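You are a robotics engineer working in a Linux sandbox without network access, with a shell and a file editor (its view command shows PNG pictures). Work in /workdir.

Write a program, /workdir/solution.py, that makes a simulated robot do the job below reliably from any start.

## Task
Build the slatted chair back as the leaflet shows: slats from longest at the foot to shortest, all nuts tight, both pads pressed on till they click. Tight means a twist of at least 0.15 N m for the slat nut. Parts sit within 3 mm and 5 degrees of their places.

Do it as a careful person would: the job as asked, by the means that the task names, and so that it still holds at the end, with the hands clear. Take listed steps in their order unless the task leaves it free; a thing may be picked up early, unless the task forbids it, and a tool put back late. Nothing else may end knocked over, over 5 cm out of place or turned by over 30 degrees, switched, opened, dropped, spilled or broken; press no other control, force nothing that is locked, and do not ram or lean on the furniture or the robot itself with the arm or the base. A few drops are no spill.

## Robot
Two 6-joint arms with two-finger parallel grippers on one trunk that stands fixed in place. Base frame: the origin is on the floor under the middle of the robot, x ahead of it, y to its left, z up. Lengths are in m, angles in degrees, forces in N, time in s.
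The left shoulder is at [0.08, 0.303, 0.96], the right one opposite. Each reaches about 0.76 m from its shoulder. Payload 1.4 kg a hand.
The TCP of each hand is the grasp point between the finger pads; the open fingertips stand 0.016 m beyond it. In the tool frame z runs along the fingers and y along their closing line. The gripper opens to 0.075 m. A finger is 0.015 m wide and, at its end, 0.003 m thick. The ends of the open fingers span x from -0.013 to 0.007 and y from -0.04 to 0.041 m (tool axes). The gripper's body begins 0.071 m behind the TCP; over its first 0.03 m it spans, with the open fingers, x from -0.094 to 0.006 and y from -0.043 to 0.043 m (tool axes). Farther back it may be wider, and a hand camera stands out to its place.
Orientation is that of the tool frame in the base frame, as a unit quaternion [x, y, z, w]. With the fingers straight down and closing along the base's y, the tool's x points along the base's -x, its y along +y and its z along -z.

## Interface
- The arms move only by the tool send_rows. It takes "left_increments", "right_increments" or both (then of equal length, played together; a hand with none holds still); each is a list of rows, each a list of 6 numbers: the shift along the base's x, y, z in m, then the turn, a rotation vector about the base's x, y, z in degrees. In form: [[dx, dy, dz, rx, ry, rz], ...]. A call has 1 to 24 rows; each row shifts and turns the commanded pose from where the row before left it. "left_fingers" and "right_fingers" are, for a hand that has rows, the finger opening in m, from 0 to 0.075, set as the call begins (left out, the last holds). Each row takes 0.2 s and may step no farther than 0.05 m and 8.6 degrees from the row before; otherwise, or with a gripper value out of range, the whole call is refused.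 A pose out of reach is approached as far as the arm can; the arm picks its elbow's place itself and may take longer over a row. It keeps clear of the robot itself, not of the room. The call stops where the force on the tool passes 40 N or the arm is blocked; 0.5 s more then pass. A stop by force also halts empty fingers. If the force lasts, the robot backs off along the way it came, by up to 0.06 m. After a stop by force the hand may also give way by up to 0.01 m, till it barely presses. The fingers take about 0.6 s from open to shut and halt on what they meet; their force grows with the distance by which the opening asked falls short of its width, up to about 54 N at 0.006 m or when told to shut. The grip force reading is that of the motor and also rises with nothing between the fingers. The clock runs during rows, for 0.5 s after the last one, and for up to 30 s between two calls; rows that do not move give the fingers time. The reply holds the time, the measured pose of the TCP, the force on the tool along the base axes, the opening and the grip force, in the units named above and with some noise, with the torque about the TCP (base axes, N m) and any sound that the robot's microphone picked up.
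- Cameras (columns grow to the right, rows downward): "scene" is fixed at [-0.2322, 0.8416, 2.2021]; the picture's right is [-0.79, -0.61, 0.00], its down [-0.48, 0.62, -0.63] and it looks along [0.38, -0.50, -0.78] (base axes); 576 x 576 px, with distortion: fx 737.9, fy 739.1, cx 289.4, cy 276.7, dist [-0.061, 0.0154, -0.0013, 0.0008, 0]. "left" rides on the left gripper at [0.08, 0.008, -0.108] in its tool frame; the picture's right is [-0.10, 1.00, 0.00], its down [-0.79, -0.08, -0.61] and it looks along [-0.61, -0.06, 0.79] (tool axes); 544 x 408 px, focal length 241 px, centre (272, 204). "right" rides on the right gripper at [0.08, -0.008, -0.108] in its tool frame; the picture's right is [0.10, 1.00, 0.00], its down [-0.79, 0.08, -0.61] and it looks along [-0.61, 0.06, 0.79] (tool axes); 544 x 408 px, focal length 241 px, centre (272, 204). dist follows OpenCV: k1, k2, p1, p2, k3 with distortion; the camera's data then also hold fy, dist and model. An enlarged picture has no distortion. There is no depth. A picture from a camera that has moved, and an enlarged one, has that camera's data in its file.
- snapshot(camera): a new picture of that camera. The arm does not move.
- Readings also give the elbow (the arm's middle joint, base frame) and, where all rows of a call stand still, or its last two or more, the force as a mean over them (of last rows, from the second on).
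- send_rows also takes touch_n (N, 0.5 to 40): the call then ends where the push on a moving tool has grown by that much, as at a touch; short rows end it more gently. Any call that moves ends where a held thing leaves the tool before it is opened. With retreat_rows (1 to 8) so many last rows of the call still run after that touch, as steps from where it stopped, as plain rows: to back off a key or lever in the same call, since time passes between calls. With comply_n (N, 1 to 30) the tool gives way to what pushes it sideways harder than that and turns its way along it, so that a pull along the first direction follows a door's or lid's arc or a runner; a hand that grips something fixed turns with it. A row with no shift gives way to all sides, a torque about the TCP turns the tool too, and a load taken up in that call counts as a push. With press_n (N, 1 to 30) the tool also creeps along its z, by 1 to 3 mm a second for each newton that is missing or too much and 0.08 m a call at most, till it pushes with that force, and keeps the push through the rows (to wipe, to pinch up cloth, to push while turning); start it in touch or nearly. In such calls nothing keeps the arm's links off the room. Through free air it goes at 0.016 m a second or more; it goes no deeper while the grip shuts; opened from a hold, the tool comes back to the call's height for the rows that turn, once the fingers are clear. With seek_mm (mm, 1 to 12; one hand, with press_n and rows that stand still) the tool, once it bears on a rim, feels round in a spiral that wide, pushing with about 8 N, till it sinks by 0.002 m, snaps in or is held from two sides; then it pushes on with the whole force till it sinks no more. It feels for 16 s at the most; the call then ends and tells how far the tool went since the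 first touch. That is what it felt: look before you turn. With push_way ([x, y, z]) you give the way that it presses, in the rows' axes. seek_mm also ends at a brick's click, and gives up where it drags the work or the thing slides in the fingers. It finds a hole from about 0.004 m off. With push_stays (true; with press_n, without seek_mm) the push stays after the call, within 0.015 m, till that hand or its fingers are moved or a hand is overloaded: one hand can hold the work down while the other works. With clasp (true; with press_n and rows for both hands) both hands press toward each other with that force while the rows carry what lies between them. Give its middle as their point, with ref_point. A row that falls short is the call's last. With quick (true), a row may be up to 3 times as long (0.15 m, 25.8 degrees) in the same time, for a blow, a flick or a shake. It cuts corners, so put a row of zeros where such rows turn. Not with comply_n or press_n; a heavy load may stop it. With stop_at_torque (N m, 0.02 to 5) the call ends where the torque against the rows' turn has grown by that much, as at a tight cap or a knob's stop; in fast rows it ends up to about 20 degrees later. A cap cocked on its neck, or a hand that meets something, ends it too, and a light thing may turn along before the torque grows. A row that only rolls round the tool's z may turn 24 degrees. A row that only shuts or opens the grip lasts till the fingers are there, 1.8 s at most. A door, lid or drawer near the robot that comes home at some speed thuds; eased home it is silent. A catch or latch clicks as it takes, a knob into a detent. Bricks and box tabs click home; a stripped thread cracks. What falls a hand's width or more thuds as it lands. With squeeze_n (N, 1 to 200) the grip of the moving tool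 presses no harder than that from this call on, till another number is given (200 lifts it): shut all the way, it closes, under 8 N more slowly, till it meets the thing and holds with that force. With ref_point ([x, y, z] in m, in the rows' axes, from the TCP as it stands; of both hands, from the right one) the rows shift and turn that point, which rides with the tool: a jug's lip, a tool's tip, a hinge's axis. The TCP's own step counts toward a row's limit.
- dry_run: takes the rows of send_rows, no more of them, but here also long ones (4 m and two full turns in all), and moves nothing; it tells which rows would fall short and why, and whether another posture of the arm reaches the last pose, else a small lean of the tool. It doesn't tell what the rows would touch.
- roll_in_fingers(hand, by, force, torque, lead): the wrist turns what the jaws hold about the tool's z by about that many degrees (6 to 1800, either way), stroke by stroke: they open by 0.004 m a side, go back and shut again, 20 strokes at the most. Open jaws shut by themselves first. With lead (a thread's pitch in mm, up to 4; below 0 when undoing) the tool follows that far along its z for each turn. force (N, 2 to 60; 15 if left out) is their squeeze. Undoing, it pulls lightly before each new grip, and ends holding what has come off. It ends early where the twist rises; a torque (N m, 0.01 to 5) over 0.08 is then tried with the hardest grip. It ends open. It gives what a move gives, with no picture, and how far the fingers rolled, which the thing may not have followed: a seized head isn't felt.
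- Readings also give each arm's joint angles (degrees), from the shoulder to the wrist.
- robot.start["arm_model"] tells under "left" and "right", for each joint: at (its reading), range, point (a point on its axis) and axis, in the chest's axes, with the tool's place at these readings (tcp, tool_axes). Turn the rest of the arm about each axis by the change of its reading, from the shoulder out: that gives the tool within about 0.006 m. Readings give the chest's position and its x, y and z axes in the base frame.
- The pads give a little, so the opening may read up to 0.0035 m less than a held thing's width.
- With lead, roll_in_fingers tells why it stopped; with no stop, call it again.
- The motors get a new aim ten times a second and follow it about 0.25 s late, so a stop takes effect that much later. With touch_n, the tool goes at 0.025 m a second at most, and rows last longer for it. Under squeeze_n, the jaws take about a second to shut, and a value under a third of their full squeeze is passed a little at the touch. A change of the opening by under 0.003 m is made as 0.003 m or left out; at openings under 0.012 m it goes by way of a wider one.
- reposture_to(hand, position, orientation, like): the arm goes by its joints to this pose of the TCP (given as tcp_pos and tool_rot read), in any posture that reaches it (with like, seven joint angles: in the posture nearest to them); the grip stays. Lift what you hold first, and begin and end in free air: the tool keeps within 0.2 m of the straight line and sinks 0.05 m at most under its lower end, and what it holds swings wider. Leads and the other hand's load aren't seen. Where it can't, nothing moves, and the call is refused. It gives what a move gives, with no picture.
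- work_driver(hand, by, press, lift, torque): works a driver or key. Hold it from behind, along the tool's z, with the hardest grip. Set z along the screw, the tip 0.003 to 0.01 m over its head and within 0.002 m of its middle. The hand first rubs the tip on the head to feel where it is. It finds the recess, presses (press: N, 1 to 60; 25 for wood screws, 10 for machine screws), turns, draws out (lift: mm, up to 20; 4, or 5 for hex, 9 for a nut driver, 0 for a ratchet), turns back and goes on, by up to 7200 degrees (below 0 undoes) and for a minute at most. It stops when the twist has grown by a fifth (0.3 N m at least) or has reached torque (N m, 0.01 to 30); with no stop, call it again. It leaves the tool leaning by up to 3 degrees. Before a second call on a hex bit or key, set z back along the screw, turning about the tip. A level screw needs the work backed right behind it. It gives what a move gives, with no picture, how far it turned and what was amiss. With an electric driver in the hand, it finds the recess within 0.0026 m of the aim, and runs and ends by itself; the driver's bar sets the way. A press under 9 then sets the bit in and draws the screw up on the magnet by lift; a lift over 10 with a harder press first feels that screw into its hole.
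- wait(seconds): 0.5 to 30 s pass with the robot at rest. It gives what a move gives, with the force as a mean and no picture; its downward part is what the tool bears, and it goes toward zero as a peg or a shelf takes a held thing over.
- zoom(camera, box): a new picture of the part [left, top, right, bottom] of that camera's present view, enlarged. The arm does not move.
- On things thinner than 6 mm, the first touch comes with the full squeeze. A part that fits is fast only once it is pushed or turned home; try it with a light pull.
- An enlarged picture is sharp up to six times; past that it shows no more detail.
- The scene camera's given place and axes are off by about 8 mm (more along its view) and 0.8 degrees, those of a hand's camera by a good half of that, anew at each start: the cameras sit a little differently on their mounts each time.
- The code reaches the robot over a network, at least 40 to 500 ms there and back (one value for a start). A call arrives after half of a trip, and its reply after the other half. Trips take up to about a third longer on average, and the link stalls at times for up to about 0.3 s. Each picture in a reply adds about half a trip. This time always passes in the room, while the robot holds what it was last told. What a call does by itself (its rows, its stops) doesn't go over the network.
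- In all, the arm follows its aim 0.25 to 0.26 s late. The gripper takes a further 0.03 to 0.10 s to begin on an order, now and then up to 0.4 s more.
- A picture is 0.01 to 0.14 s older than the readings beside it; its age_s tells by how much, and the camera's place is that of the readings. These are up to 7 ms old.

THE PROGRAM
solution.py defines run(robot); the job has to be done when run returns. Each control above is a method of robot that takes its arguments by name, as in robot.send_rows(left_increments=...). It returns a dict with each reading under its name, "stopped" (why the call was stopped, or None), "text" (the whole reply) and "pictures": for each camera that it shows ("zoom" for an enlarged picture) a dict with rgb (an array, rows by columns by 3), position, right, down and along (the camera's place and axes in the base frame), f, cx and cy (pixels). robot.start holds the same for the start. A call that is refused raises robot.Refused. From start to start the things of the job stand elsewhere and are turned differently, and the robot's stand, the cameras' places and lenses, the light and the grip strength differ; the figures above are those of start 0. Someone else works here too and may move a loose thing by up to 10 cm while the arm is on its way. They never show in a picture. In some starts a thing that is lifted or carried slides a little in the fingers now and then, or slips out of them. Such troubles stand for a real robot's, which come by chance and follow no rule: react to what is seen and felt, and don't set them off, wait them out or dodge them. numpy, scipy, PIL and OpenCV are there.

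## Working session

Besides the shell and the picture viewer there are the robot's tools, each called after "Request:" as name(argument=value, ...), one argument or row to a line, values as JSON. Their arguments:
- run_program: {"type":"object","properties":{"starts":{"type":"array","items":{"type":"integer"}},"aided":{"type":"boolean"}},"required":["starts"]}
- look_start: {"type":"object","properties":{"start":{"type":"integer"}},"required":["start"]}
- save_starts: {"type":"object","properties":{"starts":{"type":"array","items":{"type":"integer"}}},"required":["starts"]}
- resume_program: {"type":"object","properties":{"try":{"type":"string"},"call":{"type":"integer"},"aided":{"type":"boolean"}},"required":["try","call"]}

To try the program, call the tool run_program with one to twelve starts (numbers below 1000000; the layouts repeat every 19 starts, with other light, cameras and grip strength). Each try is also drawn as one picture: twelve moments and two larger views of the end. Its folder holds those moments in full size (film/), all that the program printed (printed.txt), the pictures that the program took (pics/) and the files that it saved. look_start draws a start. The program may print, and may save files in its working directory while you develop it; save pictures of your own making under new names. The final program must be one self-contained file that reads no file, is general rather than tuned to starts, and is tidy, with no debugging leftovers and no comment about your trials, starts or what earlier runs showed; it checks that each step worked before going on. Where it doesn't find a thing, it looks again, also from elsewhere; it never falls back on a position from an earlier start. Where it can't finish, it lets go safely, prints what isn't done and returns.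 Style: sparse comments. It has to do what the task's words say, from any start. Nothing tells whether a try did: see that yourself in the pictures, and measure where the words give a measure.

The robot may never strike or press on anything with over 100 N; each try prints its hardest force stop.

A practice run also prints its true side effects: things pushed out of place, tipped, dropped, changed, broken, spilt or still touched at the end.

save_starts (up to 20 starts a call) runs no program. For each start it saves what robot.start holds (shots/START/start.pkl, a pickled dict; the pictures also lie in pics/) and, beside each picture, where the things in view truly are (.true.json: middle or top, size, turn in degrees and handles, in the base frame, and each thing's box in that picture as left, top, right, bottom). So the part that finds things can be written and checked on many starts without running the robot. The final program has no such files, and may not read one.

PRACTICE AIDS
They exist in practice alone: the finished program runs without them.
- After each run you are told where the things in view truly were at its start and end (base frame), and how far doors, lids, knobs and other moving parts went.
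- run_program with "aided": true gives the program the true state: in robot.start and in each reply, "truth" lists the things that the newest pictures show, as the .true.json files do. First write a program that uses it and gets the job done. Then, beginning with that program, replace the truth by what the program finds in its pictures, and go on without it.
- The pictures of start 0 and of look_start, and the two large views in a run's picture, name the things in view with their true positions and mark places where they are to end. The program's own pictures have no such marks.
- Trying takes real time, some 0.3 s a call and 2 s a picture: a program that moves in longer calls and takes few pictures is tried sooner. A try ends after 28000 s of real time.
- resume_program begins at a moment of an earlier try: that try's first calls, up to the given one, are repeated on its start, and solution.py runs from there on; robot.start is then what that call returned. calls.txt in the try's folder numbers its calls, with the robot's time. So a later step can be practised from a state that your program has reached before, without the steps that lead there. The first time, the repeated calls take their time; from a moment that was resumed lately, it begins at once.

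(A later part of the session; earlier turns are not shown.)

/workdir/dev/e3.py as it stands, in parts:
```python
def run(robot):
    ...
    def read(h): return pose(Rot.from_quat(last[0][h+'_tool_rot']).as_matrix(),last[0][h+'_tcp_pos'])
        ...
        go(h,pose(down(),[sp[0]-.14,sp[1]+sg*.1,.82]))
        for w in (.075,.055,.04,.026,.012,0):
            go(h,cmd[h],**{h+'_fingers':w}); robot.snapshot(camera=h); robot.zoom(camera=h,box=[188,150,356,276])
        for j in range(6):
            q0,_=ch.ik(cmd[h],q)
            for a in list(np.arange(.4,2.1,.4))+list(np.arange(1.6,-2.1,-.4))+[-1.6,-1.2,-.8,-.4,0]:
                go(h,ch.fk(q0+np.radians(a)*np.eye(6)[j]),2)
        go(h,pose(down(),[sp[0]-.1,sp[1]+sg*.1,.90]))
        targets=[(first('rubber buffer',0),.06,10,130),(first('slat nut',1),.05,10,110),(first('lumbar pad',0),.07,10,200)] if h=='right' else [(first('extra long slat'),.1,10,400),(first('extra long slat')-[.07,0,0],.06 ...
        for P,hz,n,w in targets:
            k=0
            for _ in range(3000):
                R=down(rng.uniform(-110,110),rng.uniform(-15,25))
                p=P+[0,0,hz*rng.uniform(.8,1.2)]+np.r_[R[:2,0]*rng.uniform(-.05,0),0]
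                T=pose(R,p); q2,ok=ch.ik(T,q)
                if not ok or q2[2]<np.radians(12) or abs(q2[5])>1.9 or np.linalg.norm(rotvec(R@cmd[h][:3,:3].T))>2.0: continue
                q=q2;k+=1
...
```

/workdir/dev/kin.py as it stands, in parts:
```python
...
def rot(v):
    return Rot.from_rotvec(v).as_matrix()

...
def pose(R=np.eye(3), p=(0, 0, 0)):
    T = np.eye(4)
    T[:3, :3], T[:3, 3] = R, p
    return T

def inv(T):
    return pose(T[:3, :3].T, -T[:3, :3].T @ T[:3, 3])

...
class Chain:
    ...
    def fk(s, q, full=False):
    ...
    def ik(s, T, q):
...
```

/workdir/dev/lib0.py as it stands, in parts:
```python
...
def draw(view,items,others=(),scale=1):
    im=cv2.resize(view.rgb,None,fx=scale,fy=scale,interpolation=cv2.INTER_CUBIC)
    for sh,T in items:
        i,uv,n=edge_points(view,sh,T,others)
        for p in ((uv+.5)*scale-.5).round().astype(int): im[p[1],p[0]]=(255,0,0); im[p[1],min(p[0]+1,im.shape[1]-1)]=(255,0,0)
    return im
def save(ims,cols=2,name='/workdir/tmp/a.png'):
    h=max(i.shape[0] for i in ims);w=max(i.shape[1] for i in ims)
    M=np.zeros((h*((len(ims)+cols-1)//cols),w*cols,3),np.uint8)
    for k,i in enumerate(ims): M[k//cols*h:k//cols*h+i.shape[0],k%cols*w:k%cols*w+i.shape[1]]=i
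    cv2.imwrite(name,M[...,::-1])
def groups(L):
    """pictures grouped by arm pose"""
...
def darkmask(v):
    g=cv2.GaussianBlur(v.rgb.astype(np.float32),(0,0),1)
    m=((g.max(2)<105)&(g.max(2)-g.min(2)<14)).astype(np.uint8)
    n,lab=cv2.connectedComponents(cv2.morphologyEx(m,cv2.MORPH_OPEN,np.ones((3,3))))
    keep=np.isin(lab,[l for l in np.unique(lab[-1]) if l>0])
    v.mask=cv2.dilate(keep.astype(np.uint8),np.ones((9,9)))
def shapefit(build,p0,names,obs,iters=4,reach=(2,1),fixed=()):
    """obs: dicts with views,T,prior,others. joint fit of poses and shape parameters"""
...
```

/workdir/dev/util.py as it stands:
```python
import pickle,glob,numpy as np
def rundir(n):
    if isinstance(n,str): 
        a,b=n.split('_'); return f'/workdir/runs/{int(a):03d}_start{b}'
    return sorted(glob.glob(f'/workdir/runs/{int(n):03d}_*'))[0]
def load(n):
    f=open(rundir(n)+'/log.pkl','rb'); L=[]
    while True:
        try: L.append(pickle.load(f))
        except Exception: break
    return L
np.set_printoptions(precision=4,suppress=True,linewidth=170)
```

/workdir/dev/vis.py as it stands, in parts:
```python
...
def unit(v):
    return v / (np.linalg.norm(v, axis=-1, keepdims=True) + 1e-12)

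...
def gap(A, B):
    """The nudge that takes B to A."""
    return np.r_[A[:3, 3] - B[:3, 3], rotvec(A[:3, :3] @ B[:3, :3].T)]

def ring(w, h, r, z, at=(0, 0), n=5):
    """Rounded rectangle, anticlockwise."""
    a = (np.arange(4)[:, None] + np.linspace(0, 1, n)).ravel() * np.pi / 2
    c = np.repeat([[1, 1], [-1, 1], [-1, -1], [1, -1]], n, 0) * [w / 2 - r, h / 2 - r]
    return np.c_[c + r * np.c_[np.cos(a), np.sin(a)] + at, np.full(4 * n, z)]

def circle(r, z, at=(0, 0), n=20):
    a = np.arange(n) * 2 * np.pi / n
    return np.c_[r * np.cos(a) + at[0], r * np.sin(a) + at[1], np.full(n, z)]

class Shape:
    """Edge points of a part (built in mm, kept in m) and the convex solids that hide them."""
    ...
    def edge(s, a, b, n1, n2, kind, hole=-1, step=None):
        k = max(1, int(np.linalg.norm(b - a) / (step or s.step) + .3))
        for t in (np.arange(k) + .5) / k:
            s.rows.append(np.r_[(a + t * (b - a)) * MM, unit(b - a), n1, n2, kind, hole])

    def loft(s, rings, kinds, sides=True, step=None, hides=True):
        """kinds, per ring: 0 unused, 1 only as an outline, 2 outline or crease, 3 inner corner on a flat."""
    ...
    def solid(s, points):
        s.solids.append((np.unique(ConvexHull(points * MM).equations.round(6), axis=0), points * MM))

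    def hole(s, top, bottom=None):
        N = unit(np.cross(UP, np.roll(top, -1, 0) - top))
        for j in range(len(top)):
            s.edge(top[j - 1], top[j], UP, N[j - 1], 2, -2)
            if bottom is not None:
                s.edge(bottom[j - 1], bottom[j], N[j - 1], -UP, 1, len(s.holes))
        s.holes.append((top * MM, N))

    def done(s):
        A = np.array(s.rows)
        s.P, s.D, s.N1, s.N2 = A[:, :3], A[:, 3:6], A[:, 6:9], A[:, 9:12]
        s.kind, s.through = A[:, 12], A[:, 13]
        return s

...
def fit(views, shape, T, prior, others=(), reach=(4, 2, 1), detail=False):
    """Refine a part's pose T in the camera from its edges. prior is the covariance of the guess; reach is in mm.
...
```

View /workdir/tmp/a.png

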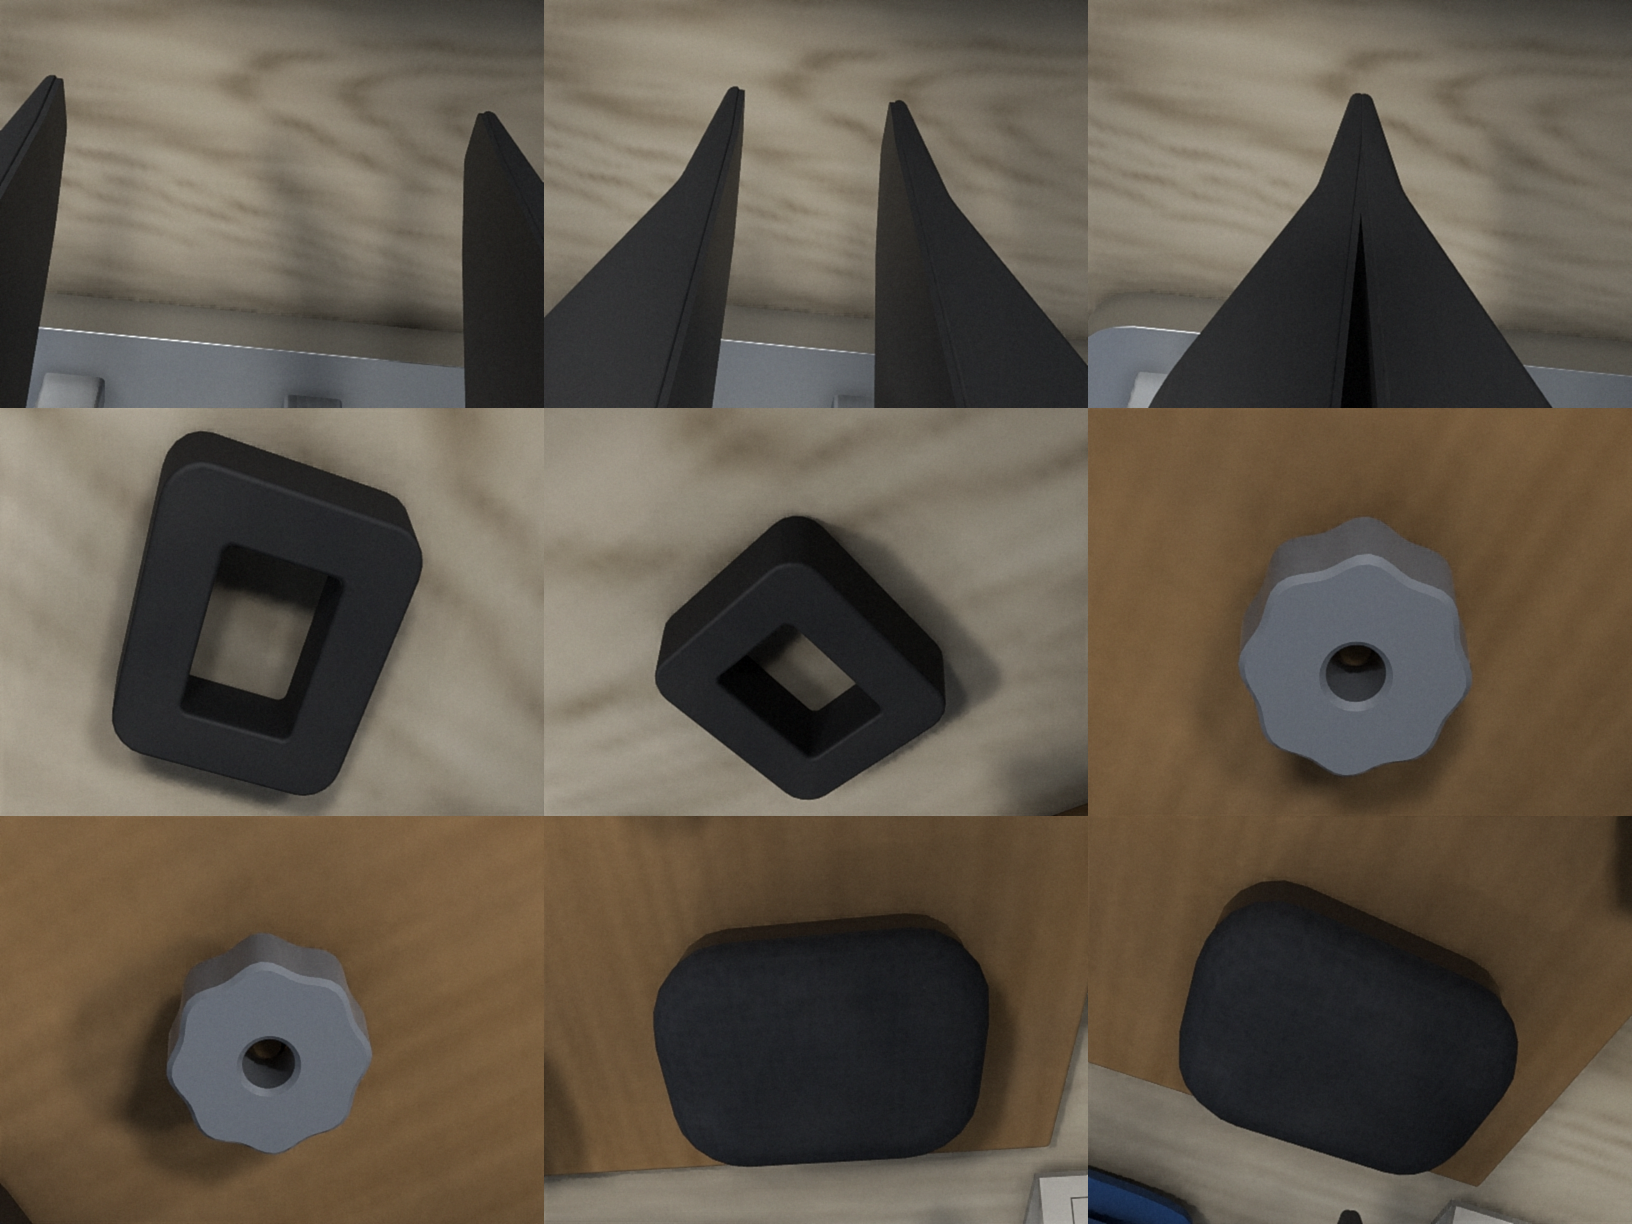

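```bash
cd /workdir
cat > dev/cal12.py <<'EOF'
from lib0 import *
from scipy.optimize import least_squares
def mount(h):
    s=1 if h=='left' else -1
    R=Rot.from_matrix([[-.0975*s,-.787,-.6092],[.9952,-.077*s,-.0598*s],[0,-.6121,.7908]]).as_matrix()
    return pose(R,[.08,.008*s,-.108])
def cam(ch,h,q,x): return pose(rot(x[15:18]),x[12:15])@ch.fk(q+x[:6])@mount(h)@pose(rot(x[9:12]),x[6:9])
def getq(ch,g): return ch.ik(g['views'][0].read@inv(mount(g['h'])),np.radians(g['read'][g['h']+'_joint angles'])[ch.used])[0]
if __name__=='__main__':
  F=pickle.load(open('/workdir/tmp/spinefits.pkl','rb')); out={}
  for name,c in (('4_0',(.431,-.107)),('4_12',(.395,-.072))):
    L=load(name); G=groups(L); W=pose(rot([0,0,-np.pi/2]),[*c,.74])
    for h in('left','right'):
        ch=Chain(L[0][2],h)
        D=[(getq(ch,G[f[1]]),f[2],np.linalg.cholesky(np.linalg.inv(np.linalg.inv(f[3])+np.diag([.0005]*3+[.002]*3)**2)).T) for f in F if f[0]==name and G[f[1]]['h']==h and f[4] and f[4]>.55 and f[5]>200]
        s=least_squares(lambda x:np.r_[np.ravel([Lc@gap(T,inv(cam(ch,h,q,x))@W) for q,T,Lc in D]),x*40],np.zeros(18),loss='soft_l1')
        out[name,h]=s.x; print(name,h,np.degrees(s.x[:6]).round(2),(s.x[6:9]*1e3).round(1),np.degrees(s.x[9:12]).round(2),(s.x[12:15]*1e3).round(1),np.degrees(s.x[15:]).round(2))
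  pickle.dump(out,open('/workdir/tmp/cal.pkl','wb'))
EOF
python3 dev/cal12.py
cat > dev/fitparts.py <<'EOF'
from cal12 import *
def buffer(p):
    s=Shape(1.5)
    s.loft([ring(p['w'],p['h'],p['r'],z) for z in (0,p['z'])],[1,2])
    s.hole(ring(p['hw'],p['hh'],1,p['z'],n=2),ring(p['bw'],p['bh'],1,p['bz'],n=2))
    return s.done()
def star(r,amp,z):
    a=np.arange(48)*np.pi/24; R=r+amp*np.cos(8*a)
    return np.c_[R*np.cos(a),R*np.sin(a),np.full(48,z)]
def nut(p):
    s=Shape(1.5)
    s.loft([star(p['r'],p['a'],p['z0']),star(p['r'],p['a'],p['z']-p['c']),star(p['r']-p['c'],p['a'],p['z'])],[1,2,2],False,hides=False)
    s.solid(np.vstack([circle(p['r']-p['a'],z) for z in (p['z0'],p['z']-p['c'])]))
    s.hole(circle(p['hr'],p['z'],n=14))
    return s.done()
def pad(p):
    s=Shape(2.5)
    rings=[ring(p['w'],p['h'],p['r'],0),ring(p['w'],p['h'],p['r'],p['z1'])]
    for a in np.radians([0,25,50,70,90]):
        i=p['c']*(1-np.cos(a))
        rings.append(ring(p['W']-2*i,p['H']-2*i,p['R']-i*p['k'],p['z2']+(p['z']-p['z2'])*np.sin(a)))
    rings[1]=ring(p['W'],p['H'],p['R'],p['z1'])
    s.loft(rings,[1,2,1,1,1,1,1])
    return s.done()
L=load(5); G=groups(L); X=pickle.load(open('/workdir/tmp/cal.pkl','rb')); tr=L[0][2]['truth']
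for g in G:
    ch=Chain(L[0][2],g['h']); g['C']=cam(ch,g['h'],getq(ch,g),X['4_12',g['h']])
def world(n,k=0):
    t=[t for t in tr if t['name']==n][k]; return pose(rot([0,0,np.radians(t['yaw'])]),[*t['centre'][:2],t['foot_top_z'][0]])
if __name__=='__main__':
    ims=[]
    for build,p,names,W,gs in ((buffer,dict(w=36,h=32,r=5,z=12,hw=22,hh=16,bw=21,bh=15,bz=0),'w h r z hw hh bw bh',world('rubber buffer'),G[6:16]),
        (nut,dict(r=12.1,a=.9,z0=2,z=14,c=1,hr=4),'r a z0 c hr',world('slat nut',1),G[16:26]),
        (pad,dict(w=51,h=73,r=16,z1=10,W=52,H=74,R=16,z2=20,z=29,c=9,k=.8),'w h r z1 W H R z2 c',world('lumbar pad'),G[26:36])):
        obs=[dict(views=g['views'],T=inv(g['C'])@W,prior=np.diag([.002]*3+[.006]*3)**2) for g in gs]
        sh=build(p)
        for o in obs: o['T']=fit(o['views'],sh,o['T'],o['prior'],reach=(5,3,2))[0]
        p=shapefit(build,p,names.split(),obs,6,(2,1))
        for o,g in zip(obs,gs): e=gap(g['C']@o['T'],W); print('  ',(e[:3]*1e3).round(1),np.degrees(e[3:]).round(1),round(o['score'],2))
        ims+=[draw(o['views'][0],[(build(p),o['T'])]) for o in obs[1:8:3]]
    save(ims,3)
EOF
python3 dev/fitparts.py | cut -c1-200 | grep -v "^10 0\.[0-9]* XX" | awk 'NR%17>=5 || NR%17==0' 
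```

```text
4_0 left [ 0.21  0.36  0.42 -0.38  2.49 -0.48] [2.8 1.3 1.2] [-0.07 -0.33  0.31] [ 9.7 -0.8 -4.4] [ 0.12 -0.66 -0.38]
4_0 right [-0.46  0.82  1.    0.99 -2.16 -0.37] [  0.1   7.4 -11.6] [ 0.    0.35 -0.19] [30.9 -7.6 -7.9] [-0.37 -1.29 -0.14]
4_12 left [-0.23  1.13 -0.14  2.05  0.05 -0.82] [-0.   8.2 -2.7] [-0.13 -0.7   0.43] [26.1  1.3 -9.4] [ 0.2  -1.16 -0.08]
4_12 right [-0.28  0.64  1.12  1.71 -0.87 -1.24] [-2.2  2.5 -2.5] [ 0.28  0.49 -0.98] [30.3 -2.8 -6.6] [-0.31 -1.1   0.04]
10 0.855 {'w': 36.32, 'h': 32.24, 'r': 4.74, 'z': 11.37, 'hw': 21.87, 'hh': 15.6, 'bw': 21.62, 'bh': 15.53}
10 0.855 {'w': 36.35, 'h': 32.27, 'r': 4.75, 'z': 11.36, 'hw': 21.89, 'hh': 15.61, 'bw': 21.62, 'bh': 15.54}
sd {'w': 0.14, 'h': 0.12, 'r': 0.09, 'z': 0.11, 'hw': 0.1, 'hh': 0.07, 'bw': 0.12, 'bh': 0.1}
   [-0.9  0.4  0.6] [ 1.  -0.3  0.2] 0.86
   [-0.6  0.2  2. ] [0.  0.3 0.4] 0.86
   [-0.8 -1.6  1.4] [ 0.1  0.1 -0.2] 0.86
   [0.2 0.5 1.4] [ 0.5 -0.   0.4] 0.86
   [-0.9 -2.   0.1] [ 0.3  0.  -0.2] 0.86
   [-0.7 -0.2  1.7] [-0.1 -0.1  0.1] 0.86
   [-2.5 -1.6  0.6] [ 0.8 -0.5 -0.2] 0.82
   [ 0.1 -0.2  1.2] [-0.2  0.1  0.2] 0.86
   [-2.   1.3  1. ] [-0.4  0.   0.2] 0.86
   [-2.1 -0.   0.8] [-0.6 -0.2  0. ] 0.86
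10 0.707 {'r': 11.93, 'a': -0.32, 'z0': 3.53, 'c': 0.23, 'hr': 3.73}
10 0.787 {'r': 11.95, 'a': -0.51, 'z0': 4.81, 'c': 0.14, 'hr': 3.54}
sd {'r': 0.06, 'a': 0.02, 'z0': 0.14, 'c': 0.03, 'hr': 0.04}
   [-0.5 -5.5  6.6] [0.5 0.  0.1] 0.76
   [-2.2 -0.5  7. ] [ 0.7 -0.7 -0.1] 0.78
   [-1.  -0.5 10.1] [-0.  -0.3  0.1] 0.82
   [0.7 4.5 6.9] [-0.4 -0.2  0.1] 0.77
   [-3.   1.   8.2] [ 0.2 -0.9  0. ] 0.77
   [-0.6 -0.8  7.4] [ 0.6 -0.4 -0.2] 0.79
   [ 1.3 -0.2  9.5] [ 0.1 -0.4 -0.1] 0.82
   [-0.9 -4.5  5.6] [ 0.9  0.4 -0.3] 0.78
   [-2.4 -0.7  6.7] [ 0.5 -0.7 -0.1] 0.79
   [-3.  -1.3  8. ] [-0.3 -0.8  0.2] 0.78
10 0.853 {'w': 48.85, 'h': 71.46, 'r': 15.51, 'z1': 13.87, 'W': 53.63, 'H': 75.63, 'R': 17.67, 'z2': 18.95, 'c': 10.03}
10 0.853 {'w': 48.89, 'h': 71.47, 'r': 15.45, 'z1': 13.87, 'W': 53.67, 'H': 75.68, 'R': 17.68, 'z2': 18.91, 'c': 10.06}
sd {'w': 0.52, 'h': 0.55, 'r': 0.43, 'z1': 0.43, 'W': 0.26, 'H': 0.34, 'R': 0.14, 'z2': 0.59, 'c': 0.76}
   [ 0.6 -1.4  3. ] [-0.2  0.  -0.2] 0.86
   [1.5 0.9 3.8] [-0.2  0.   0.3] 0.85
   [2.1 0.6 2.5] [-0.5 -0.5  0.1] 0.86
   [1.6 2.3 4. ] [-0.5  0.2  0.3] 0.85
   [ 2.8 -0.7  3.8] [-0.   0.5 -0.2] 0.85
   [1.8 1.4 4.2] [-0.2 -0.1  0.2] 0.85
   [ 0.7 -1.6  3.6] [ 0.2 -1.2 -0.1] 0.85
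   [1.  1.4 2.4] [-0.4 -0.4  0.2] 0.86
   [ 1.2 -1.1  2.7] [-0.   0.1 -0.2] 0.85
   [1.4 0.4 2.6] [-0.7 -0.3  0.3] 0.85
```

View /workdir/tmp/a.png

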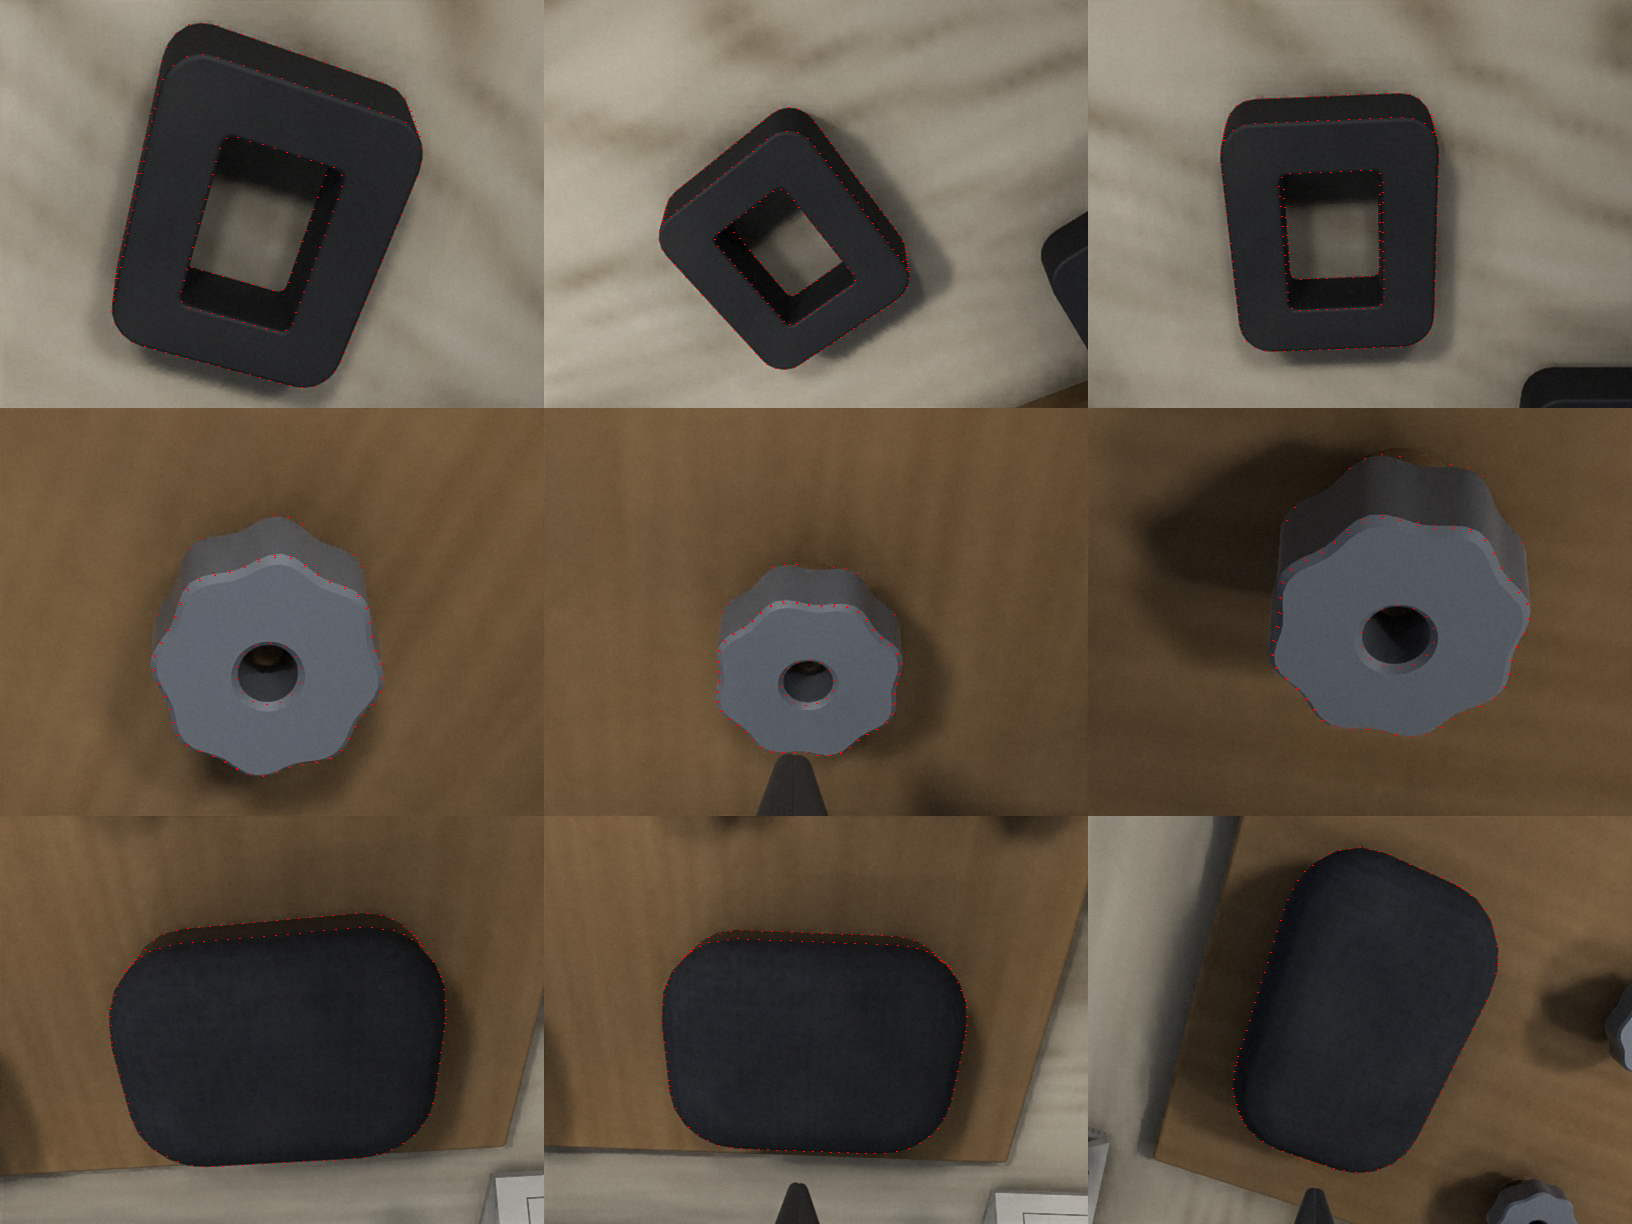

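```bash
cd /workdir; cat > dev/fitparts2.py <<'EOF'
from fitparts import *
def star(r,amp,z,b=0):
    a=np.arange(48)*np.pi/24; R=r-amp*np.cos(8*a)+b*np.cos(16*a)
    return np.c_[R*np.cos(a),R*np.sin(a),np.full(48,z)]
def nut(p):
    s=Shape(1.5)
    s.loft([star(p['r'],p['a'],p['z0'],p['b']),star(p['r'],p['a'],p['z']-p['c'],p['b']),star(p['r']-p['c'],p['a'],p['z'],p['b'])],[1,2,2],False,hides=False)
    s.solid(np.vstack([circle(p['r']-p['a'],z) for z in (p['z0'],p['z']-p['c'])]))
    s.hole(circle(p['hr'],p['z'],n=14)); s.hole(circle(p['hr2'],p['z']-.6,n=14))
    return s.done()
def slat(p):
    s=Shape(4); L=p['L']; r=p['r']
    half=[(x,p['w']/2) for x in np.linspace(0,L/2-r,9)[:-1]]+[(L/2-r+r*np.sin(a),p['w']/2-r+r*np.cos(a)) for a in np.linspace(0,np.pi/2,5)]
    q=np.array(half); q=np.vstack([q,q[:0:-1]*[1,-1]]); q=np.vstack([q,-q])[::-1]
    z=lambda x:p['k']*(x/100)**2+p['k4']*(x/100)**4
    nz=lambda x:unit(np.array([-2*p['k']*x/1e4,0,1]))
    for a,b in zip(q,np.roll(q,-1,0)):
        out=unit(np.r_[b[1]-a[1],a[0]-b[0],0]); m=(a+b)/2
        s.edge(np.r_[a,z(a[0])+p['t']],np.r_[b,z(b[0])+p['t']],nz(m[0]),out,2,-2)
        s.edge(np.r_[a,z(a[0])],np.r_[b,z(b[0])],out,-nz(m[0]),1,-2)
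    s.step=1.5
    s.hole(ring(p['hw'],p['hh'],1,p['t'],n=2),ring(p['hw'],p['hh'],1,0,n=2))
    if L>300:
      for sg in(-1,1):
        at=(sg*p['px'],0)
        s.loft([ring(p['pw'],p['ph'],2,zz,at,2) for zz in(5,p['pz'])],[0,2],False)
        s.loft([ring(p['kw'],p['kh'],1.5,p['pz'],at,2),ring(p['kw'],p['kh'],1.5,p['kz']-p['c'],at,2),ring(p['kw']-2*p['c'],p['kh']-2*p['c'],1,p['kz'],at,2)],[3,2,2])
    return s.done()
if __name__=='__main__':
    ims=[]
    def go(build,p,names,W,gs,show,pr=.002):
        for g in gs:
            if g['h']=='left':
                for v in g['views']: darkmask(v)
        obs=[dict(views=g['views'],T=inv(g['C'])@W,prior=np.diag([pr]*3+[.006]*3)**2) for g in gs]
        sh=build(p)
        for o in obs: o['T']=fit(o['views'],sh,o['T'],o['prior'],reach=(5,3,2))[0]
        import io,contextlib
        with contextlib.redirect_stdout(io.StringIO()) as f: p=shapefit(build,p,names.split(),obs,10,(2,1))
        print('\n'.join(f.getvalue().split('\n')[-3:-1]))
        e=np.array([gap(g['C']@o['T'],W) for o,g in zip(obs,gs)]); print('  ',(e.mean(0)[:3]*1e3).round(1),(e.std(0)[:3]*1e3).round(1))
        ims.extend(draw(obs[i]['views'][-1],[(build(p),obs[i]['T'])]) for i in show); return p
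    go(nut,dict(r=12.8,a=.6,b=0,z0=4.5,z=14,c=.8,hr=4.2,hr2=3.5),'a b z0 c hr hr2',world('slat nut',1),G[16:26],[4,7])
    Rz=pose(rot([0,0,np.pi/2]))
    p=dict(L=320,w=40,r=14,k=11,k4=0,t=5,hw=15.6,hh=21.6,px=62,pw=36,ph=34,pz=14,kw=22,kh=10,kz=23,c=1.5)
    p=go(slat,p,'L w r k k4 t hw hh px pw ph pz kw kh kz c',world('extra long slat')@Rz,G[36:54],[0,5,11,14])
    for n,Ln,gs in(('short',212,G[54:61]),('medium',248,G[61:68]),('long',284,G[68:75])):
        go(slat,{**p,'L':Ln},'L r k t',world(n+' slat')@Rz,gs,[2])
    save(ims,3)
EOF
python3 dev/fitparts2.py
```

```text
10 0.817 {'a': 0.64, 'b': -0.01, 'z0': 4.67, 'c': 0.56, 'hr': 4.02, 'hr2': 3.5}
sd {'a': 0.02, 'b': 0.04, 'z0': 0.1, 'c': 0.02, 'hr': 0.04, 'hr2': 0.03}
   [0.4 0.6 0.7] [1.1 1.5 0.8]
18 0.575 {'L': 318.29, 'w': 39.87, 'r': 12.4, 'k': 4.63, 'k4': 2.09, 't': 6.17, 'hw': 14.69, 'hh': 20.91, 'px': 63.01, 'pw': 36.23, 'ph': 35.98, 'pz': 13.78, 'kw': 20.99, 'kh': 10.43, 'kz': 21.96, 'c': 1.31}
sd {'L': 0.64, 'w': 0.09, 'r': 0.25, 'k': 0.12, 'k4': 0.06, 't': 0.07, 'hw': 0.06, 'hh': 0.07, 'px': 0.13, 'pw': 0.09, 'ph': 0.08, 'pz': 0.08, 'kw': 0.07, 'kh': 0.04, 'kz': 0.1, 'c': 0.02}
   [-1.5  0.3  3.6] [3.3 3.8 4.4]
7 0.797 {'L': 212.49, 'r': 12.98, 'k': 5.19, 't': 6.47}
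sd {'L': 0.51, 'r': 0.35, 'k': 0.18, 't': 0.12}
   [-0.6 -0.5  1.9] [0.5 1.5 0.8]
7 0.777 {'L': 247.49, 'r': 13.22, 'k': 5.99, 't': 5.01}
sd {'L': 0.45, 'r': 0.27, 'k': 0.18, 't': 0.13}
   [-0.8 -0.1  3.2] [0.9 0.7 0.6]
7 0.847 {'L': 277.89, 'r': 13.35, 'k': 8.66, 't': 0.45}
sd {'L': 0.75, 'r': 0.35, 'k': 0.26, 't': 0.26}
   [-0.2 -0.8  8.4] [1.7 1.  3.4]
```

View /workdir/tmp/a.png

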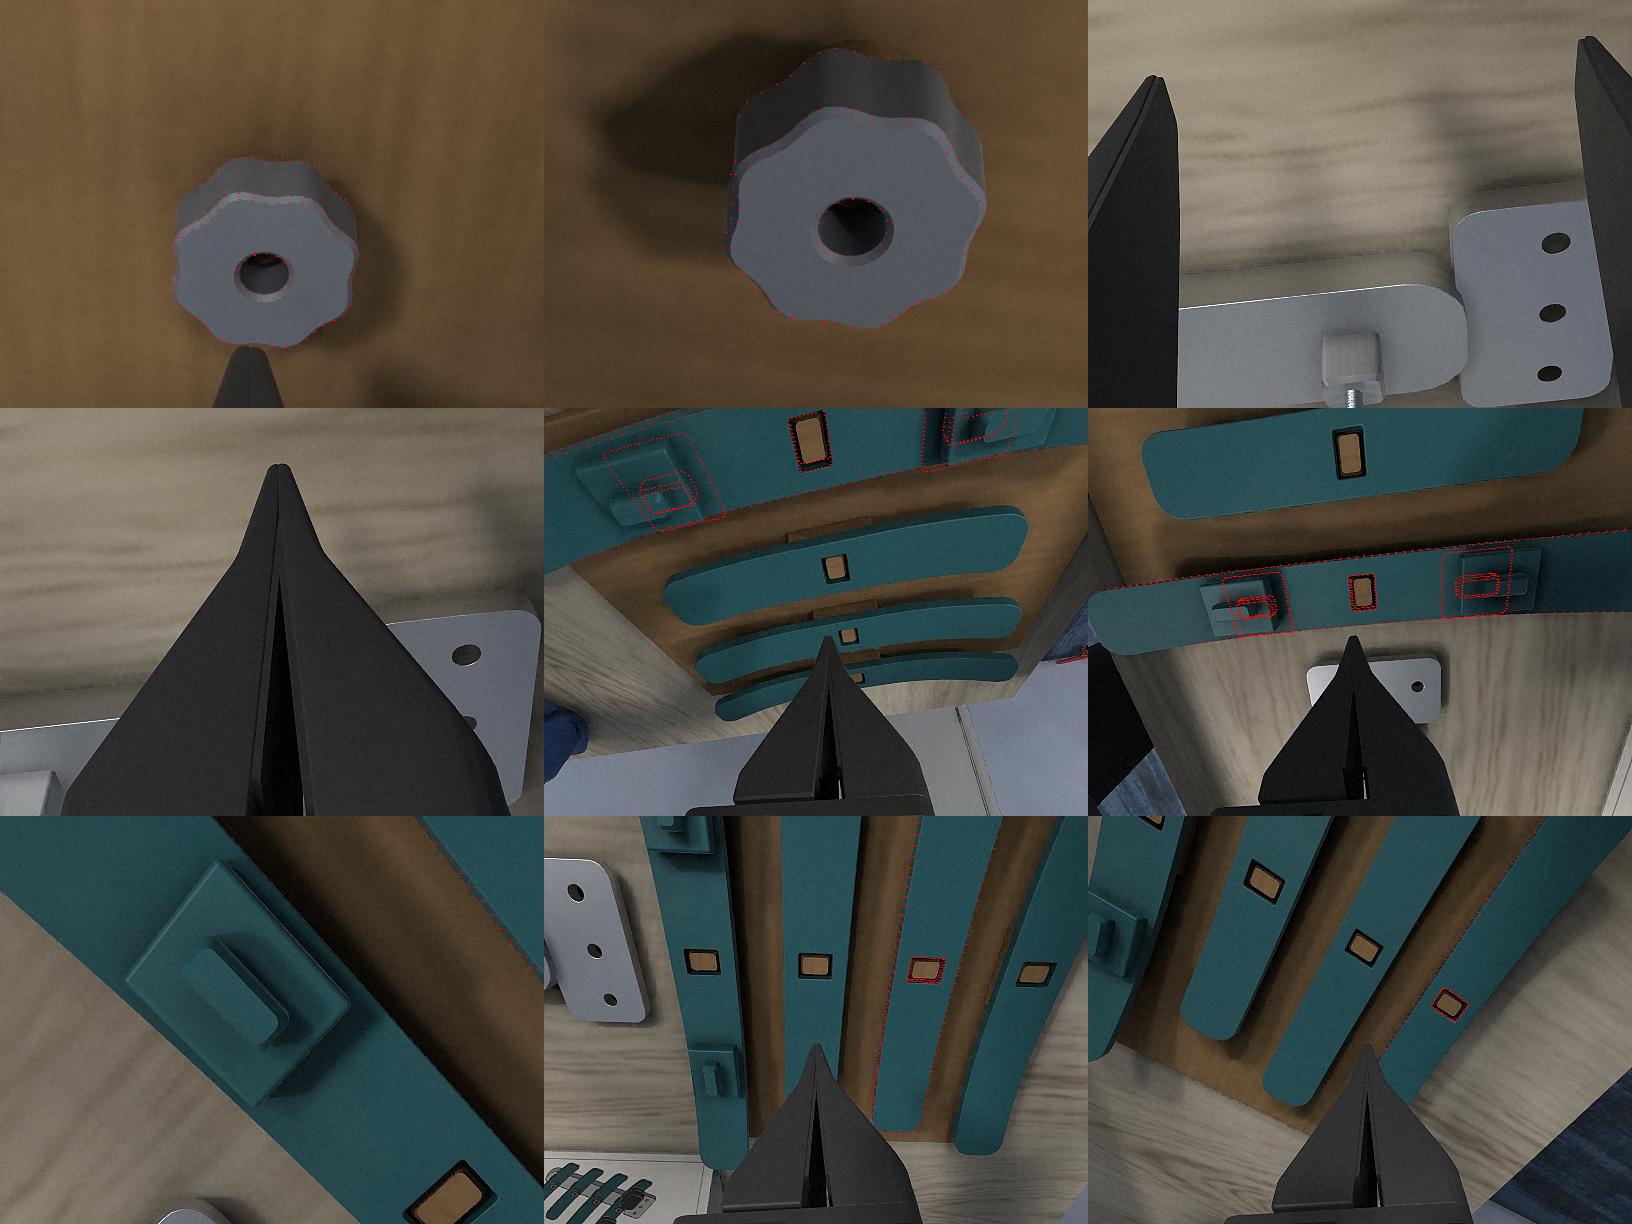

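```bash
cd /workdir; sed -i 's/G\[36:54\]/G[42:60]/; s/G\[54:61\]/G[60:67]/; s/G\[61:68\]/G[67:74]/; s/G\[68:75\]/G[74:81]/; s/k=11,k4=0,t=5,hw=15.6,hh=21.6,px=62,pw=36,ph=34,pz=14,kw=22,kh=10,kz=23/k=9,k4=.5,t=6,hw=15.6,hh=21.6,px=74,pw=36,ph=34,pz=17,kw=26,kh=10,kz=27/; s/^    go(nut/    0 and go(nut/; s/obs,10,(2,1))/obs,14,(3,1.5))/' dev/fitparts2.py; sed -i "s/'L r k t'/'L r k k4 t'/; s/\[0,5,11,14\]/[5,11,14]/" dev/fitparts2.py; python3 dev/fitparts2.py
```

```text
18 0.769 {'L': 319.73, 'w': 40.18, 'r': 12.32, 'k': 4.9, 'k4': 2.09, 't': 6.57, 'hw': 15.03, 'hh': 21.05, 'px': 75.27, 'pw': 39.36, 'ph': 31.81, 'pz': 18.43, 'kw': 23.9, 'kh': 10.07, 'kz': 28.07, 'c': 1.43}
sd {'L': 0.74, 'w': 0.09, 'r': 0.22, 'k': 0.14, 'k4': 0.08, 't': 0.08, 'hw': 0.05, 'hh': 0.07, 'px': 0.16, 'pw': 0.09, 'ph': 0.07, 'pz': 0.09, 'kw': 0.06, 'kh': 0.03, 'kz': 0.11, 'c': 0.02}
   [-0.7 -0.4  1.7] [0.8 1.4 0.6]
7 0.844 {'L': 211.65, 'r': 12.71, 'k': 1.95, 'k4': 7.09, 't': 4.52}
sd {'L': 0.72, 'r': 0.3, 'k': 1.31, 'k4': 1.5, 't': 0.24}
   [-0.5  0.1  2.5] [0.8 0.8 0.6]
7 0.842 {'L': 248.4, 'r': 12.57, 'k': 3.14, 'k4': 3.9, 't': 7.29}
sd {'L': 0.61, 'r': 0.28, 'k': 0.6, 'k4': 0.5, 't': 0.16}
   [-0.3 -0.  -0.2] [0.5 0.8 0.6]
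7 0.841 {'L': 277.0, 'r': 12.87, 'k': 3.09, 'k4': 5.02, 't': 0.7}
sd {'L': 0.65, 'r': 0.28, 'k': 0.59, 'k4': 0.39, 't': 0.25}
   [-0.6 -0.6  6.2] [0.5 1.  2.6]
```

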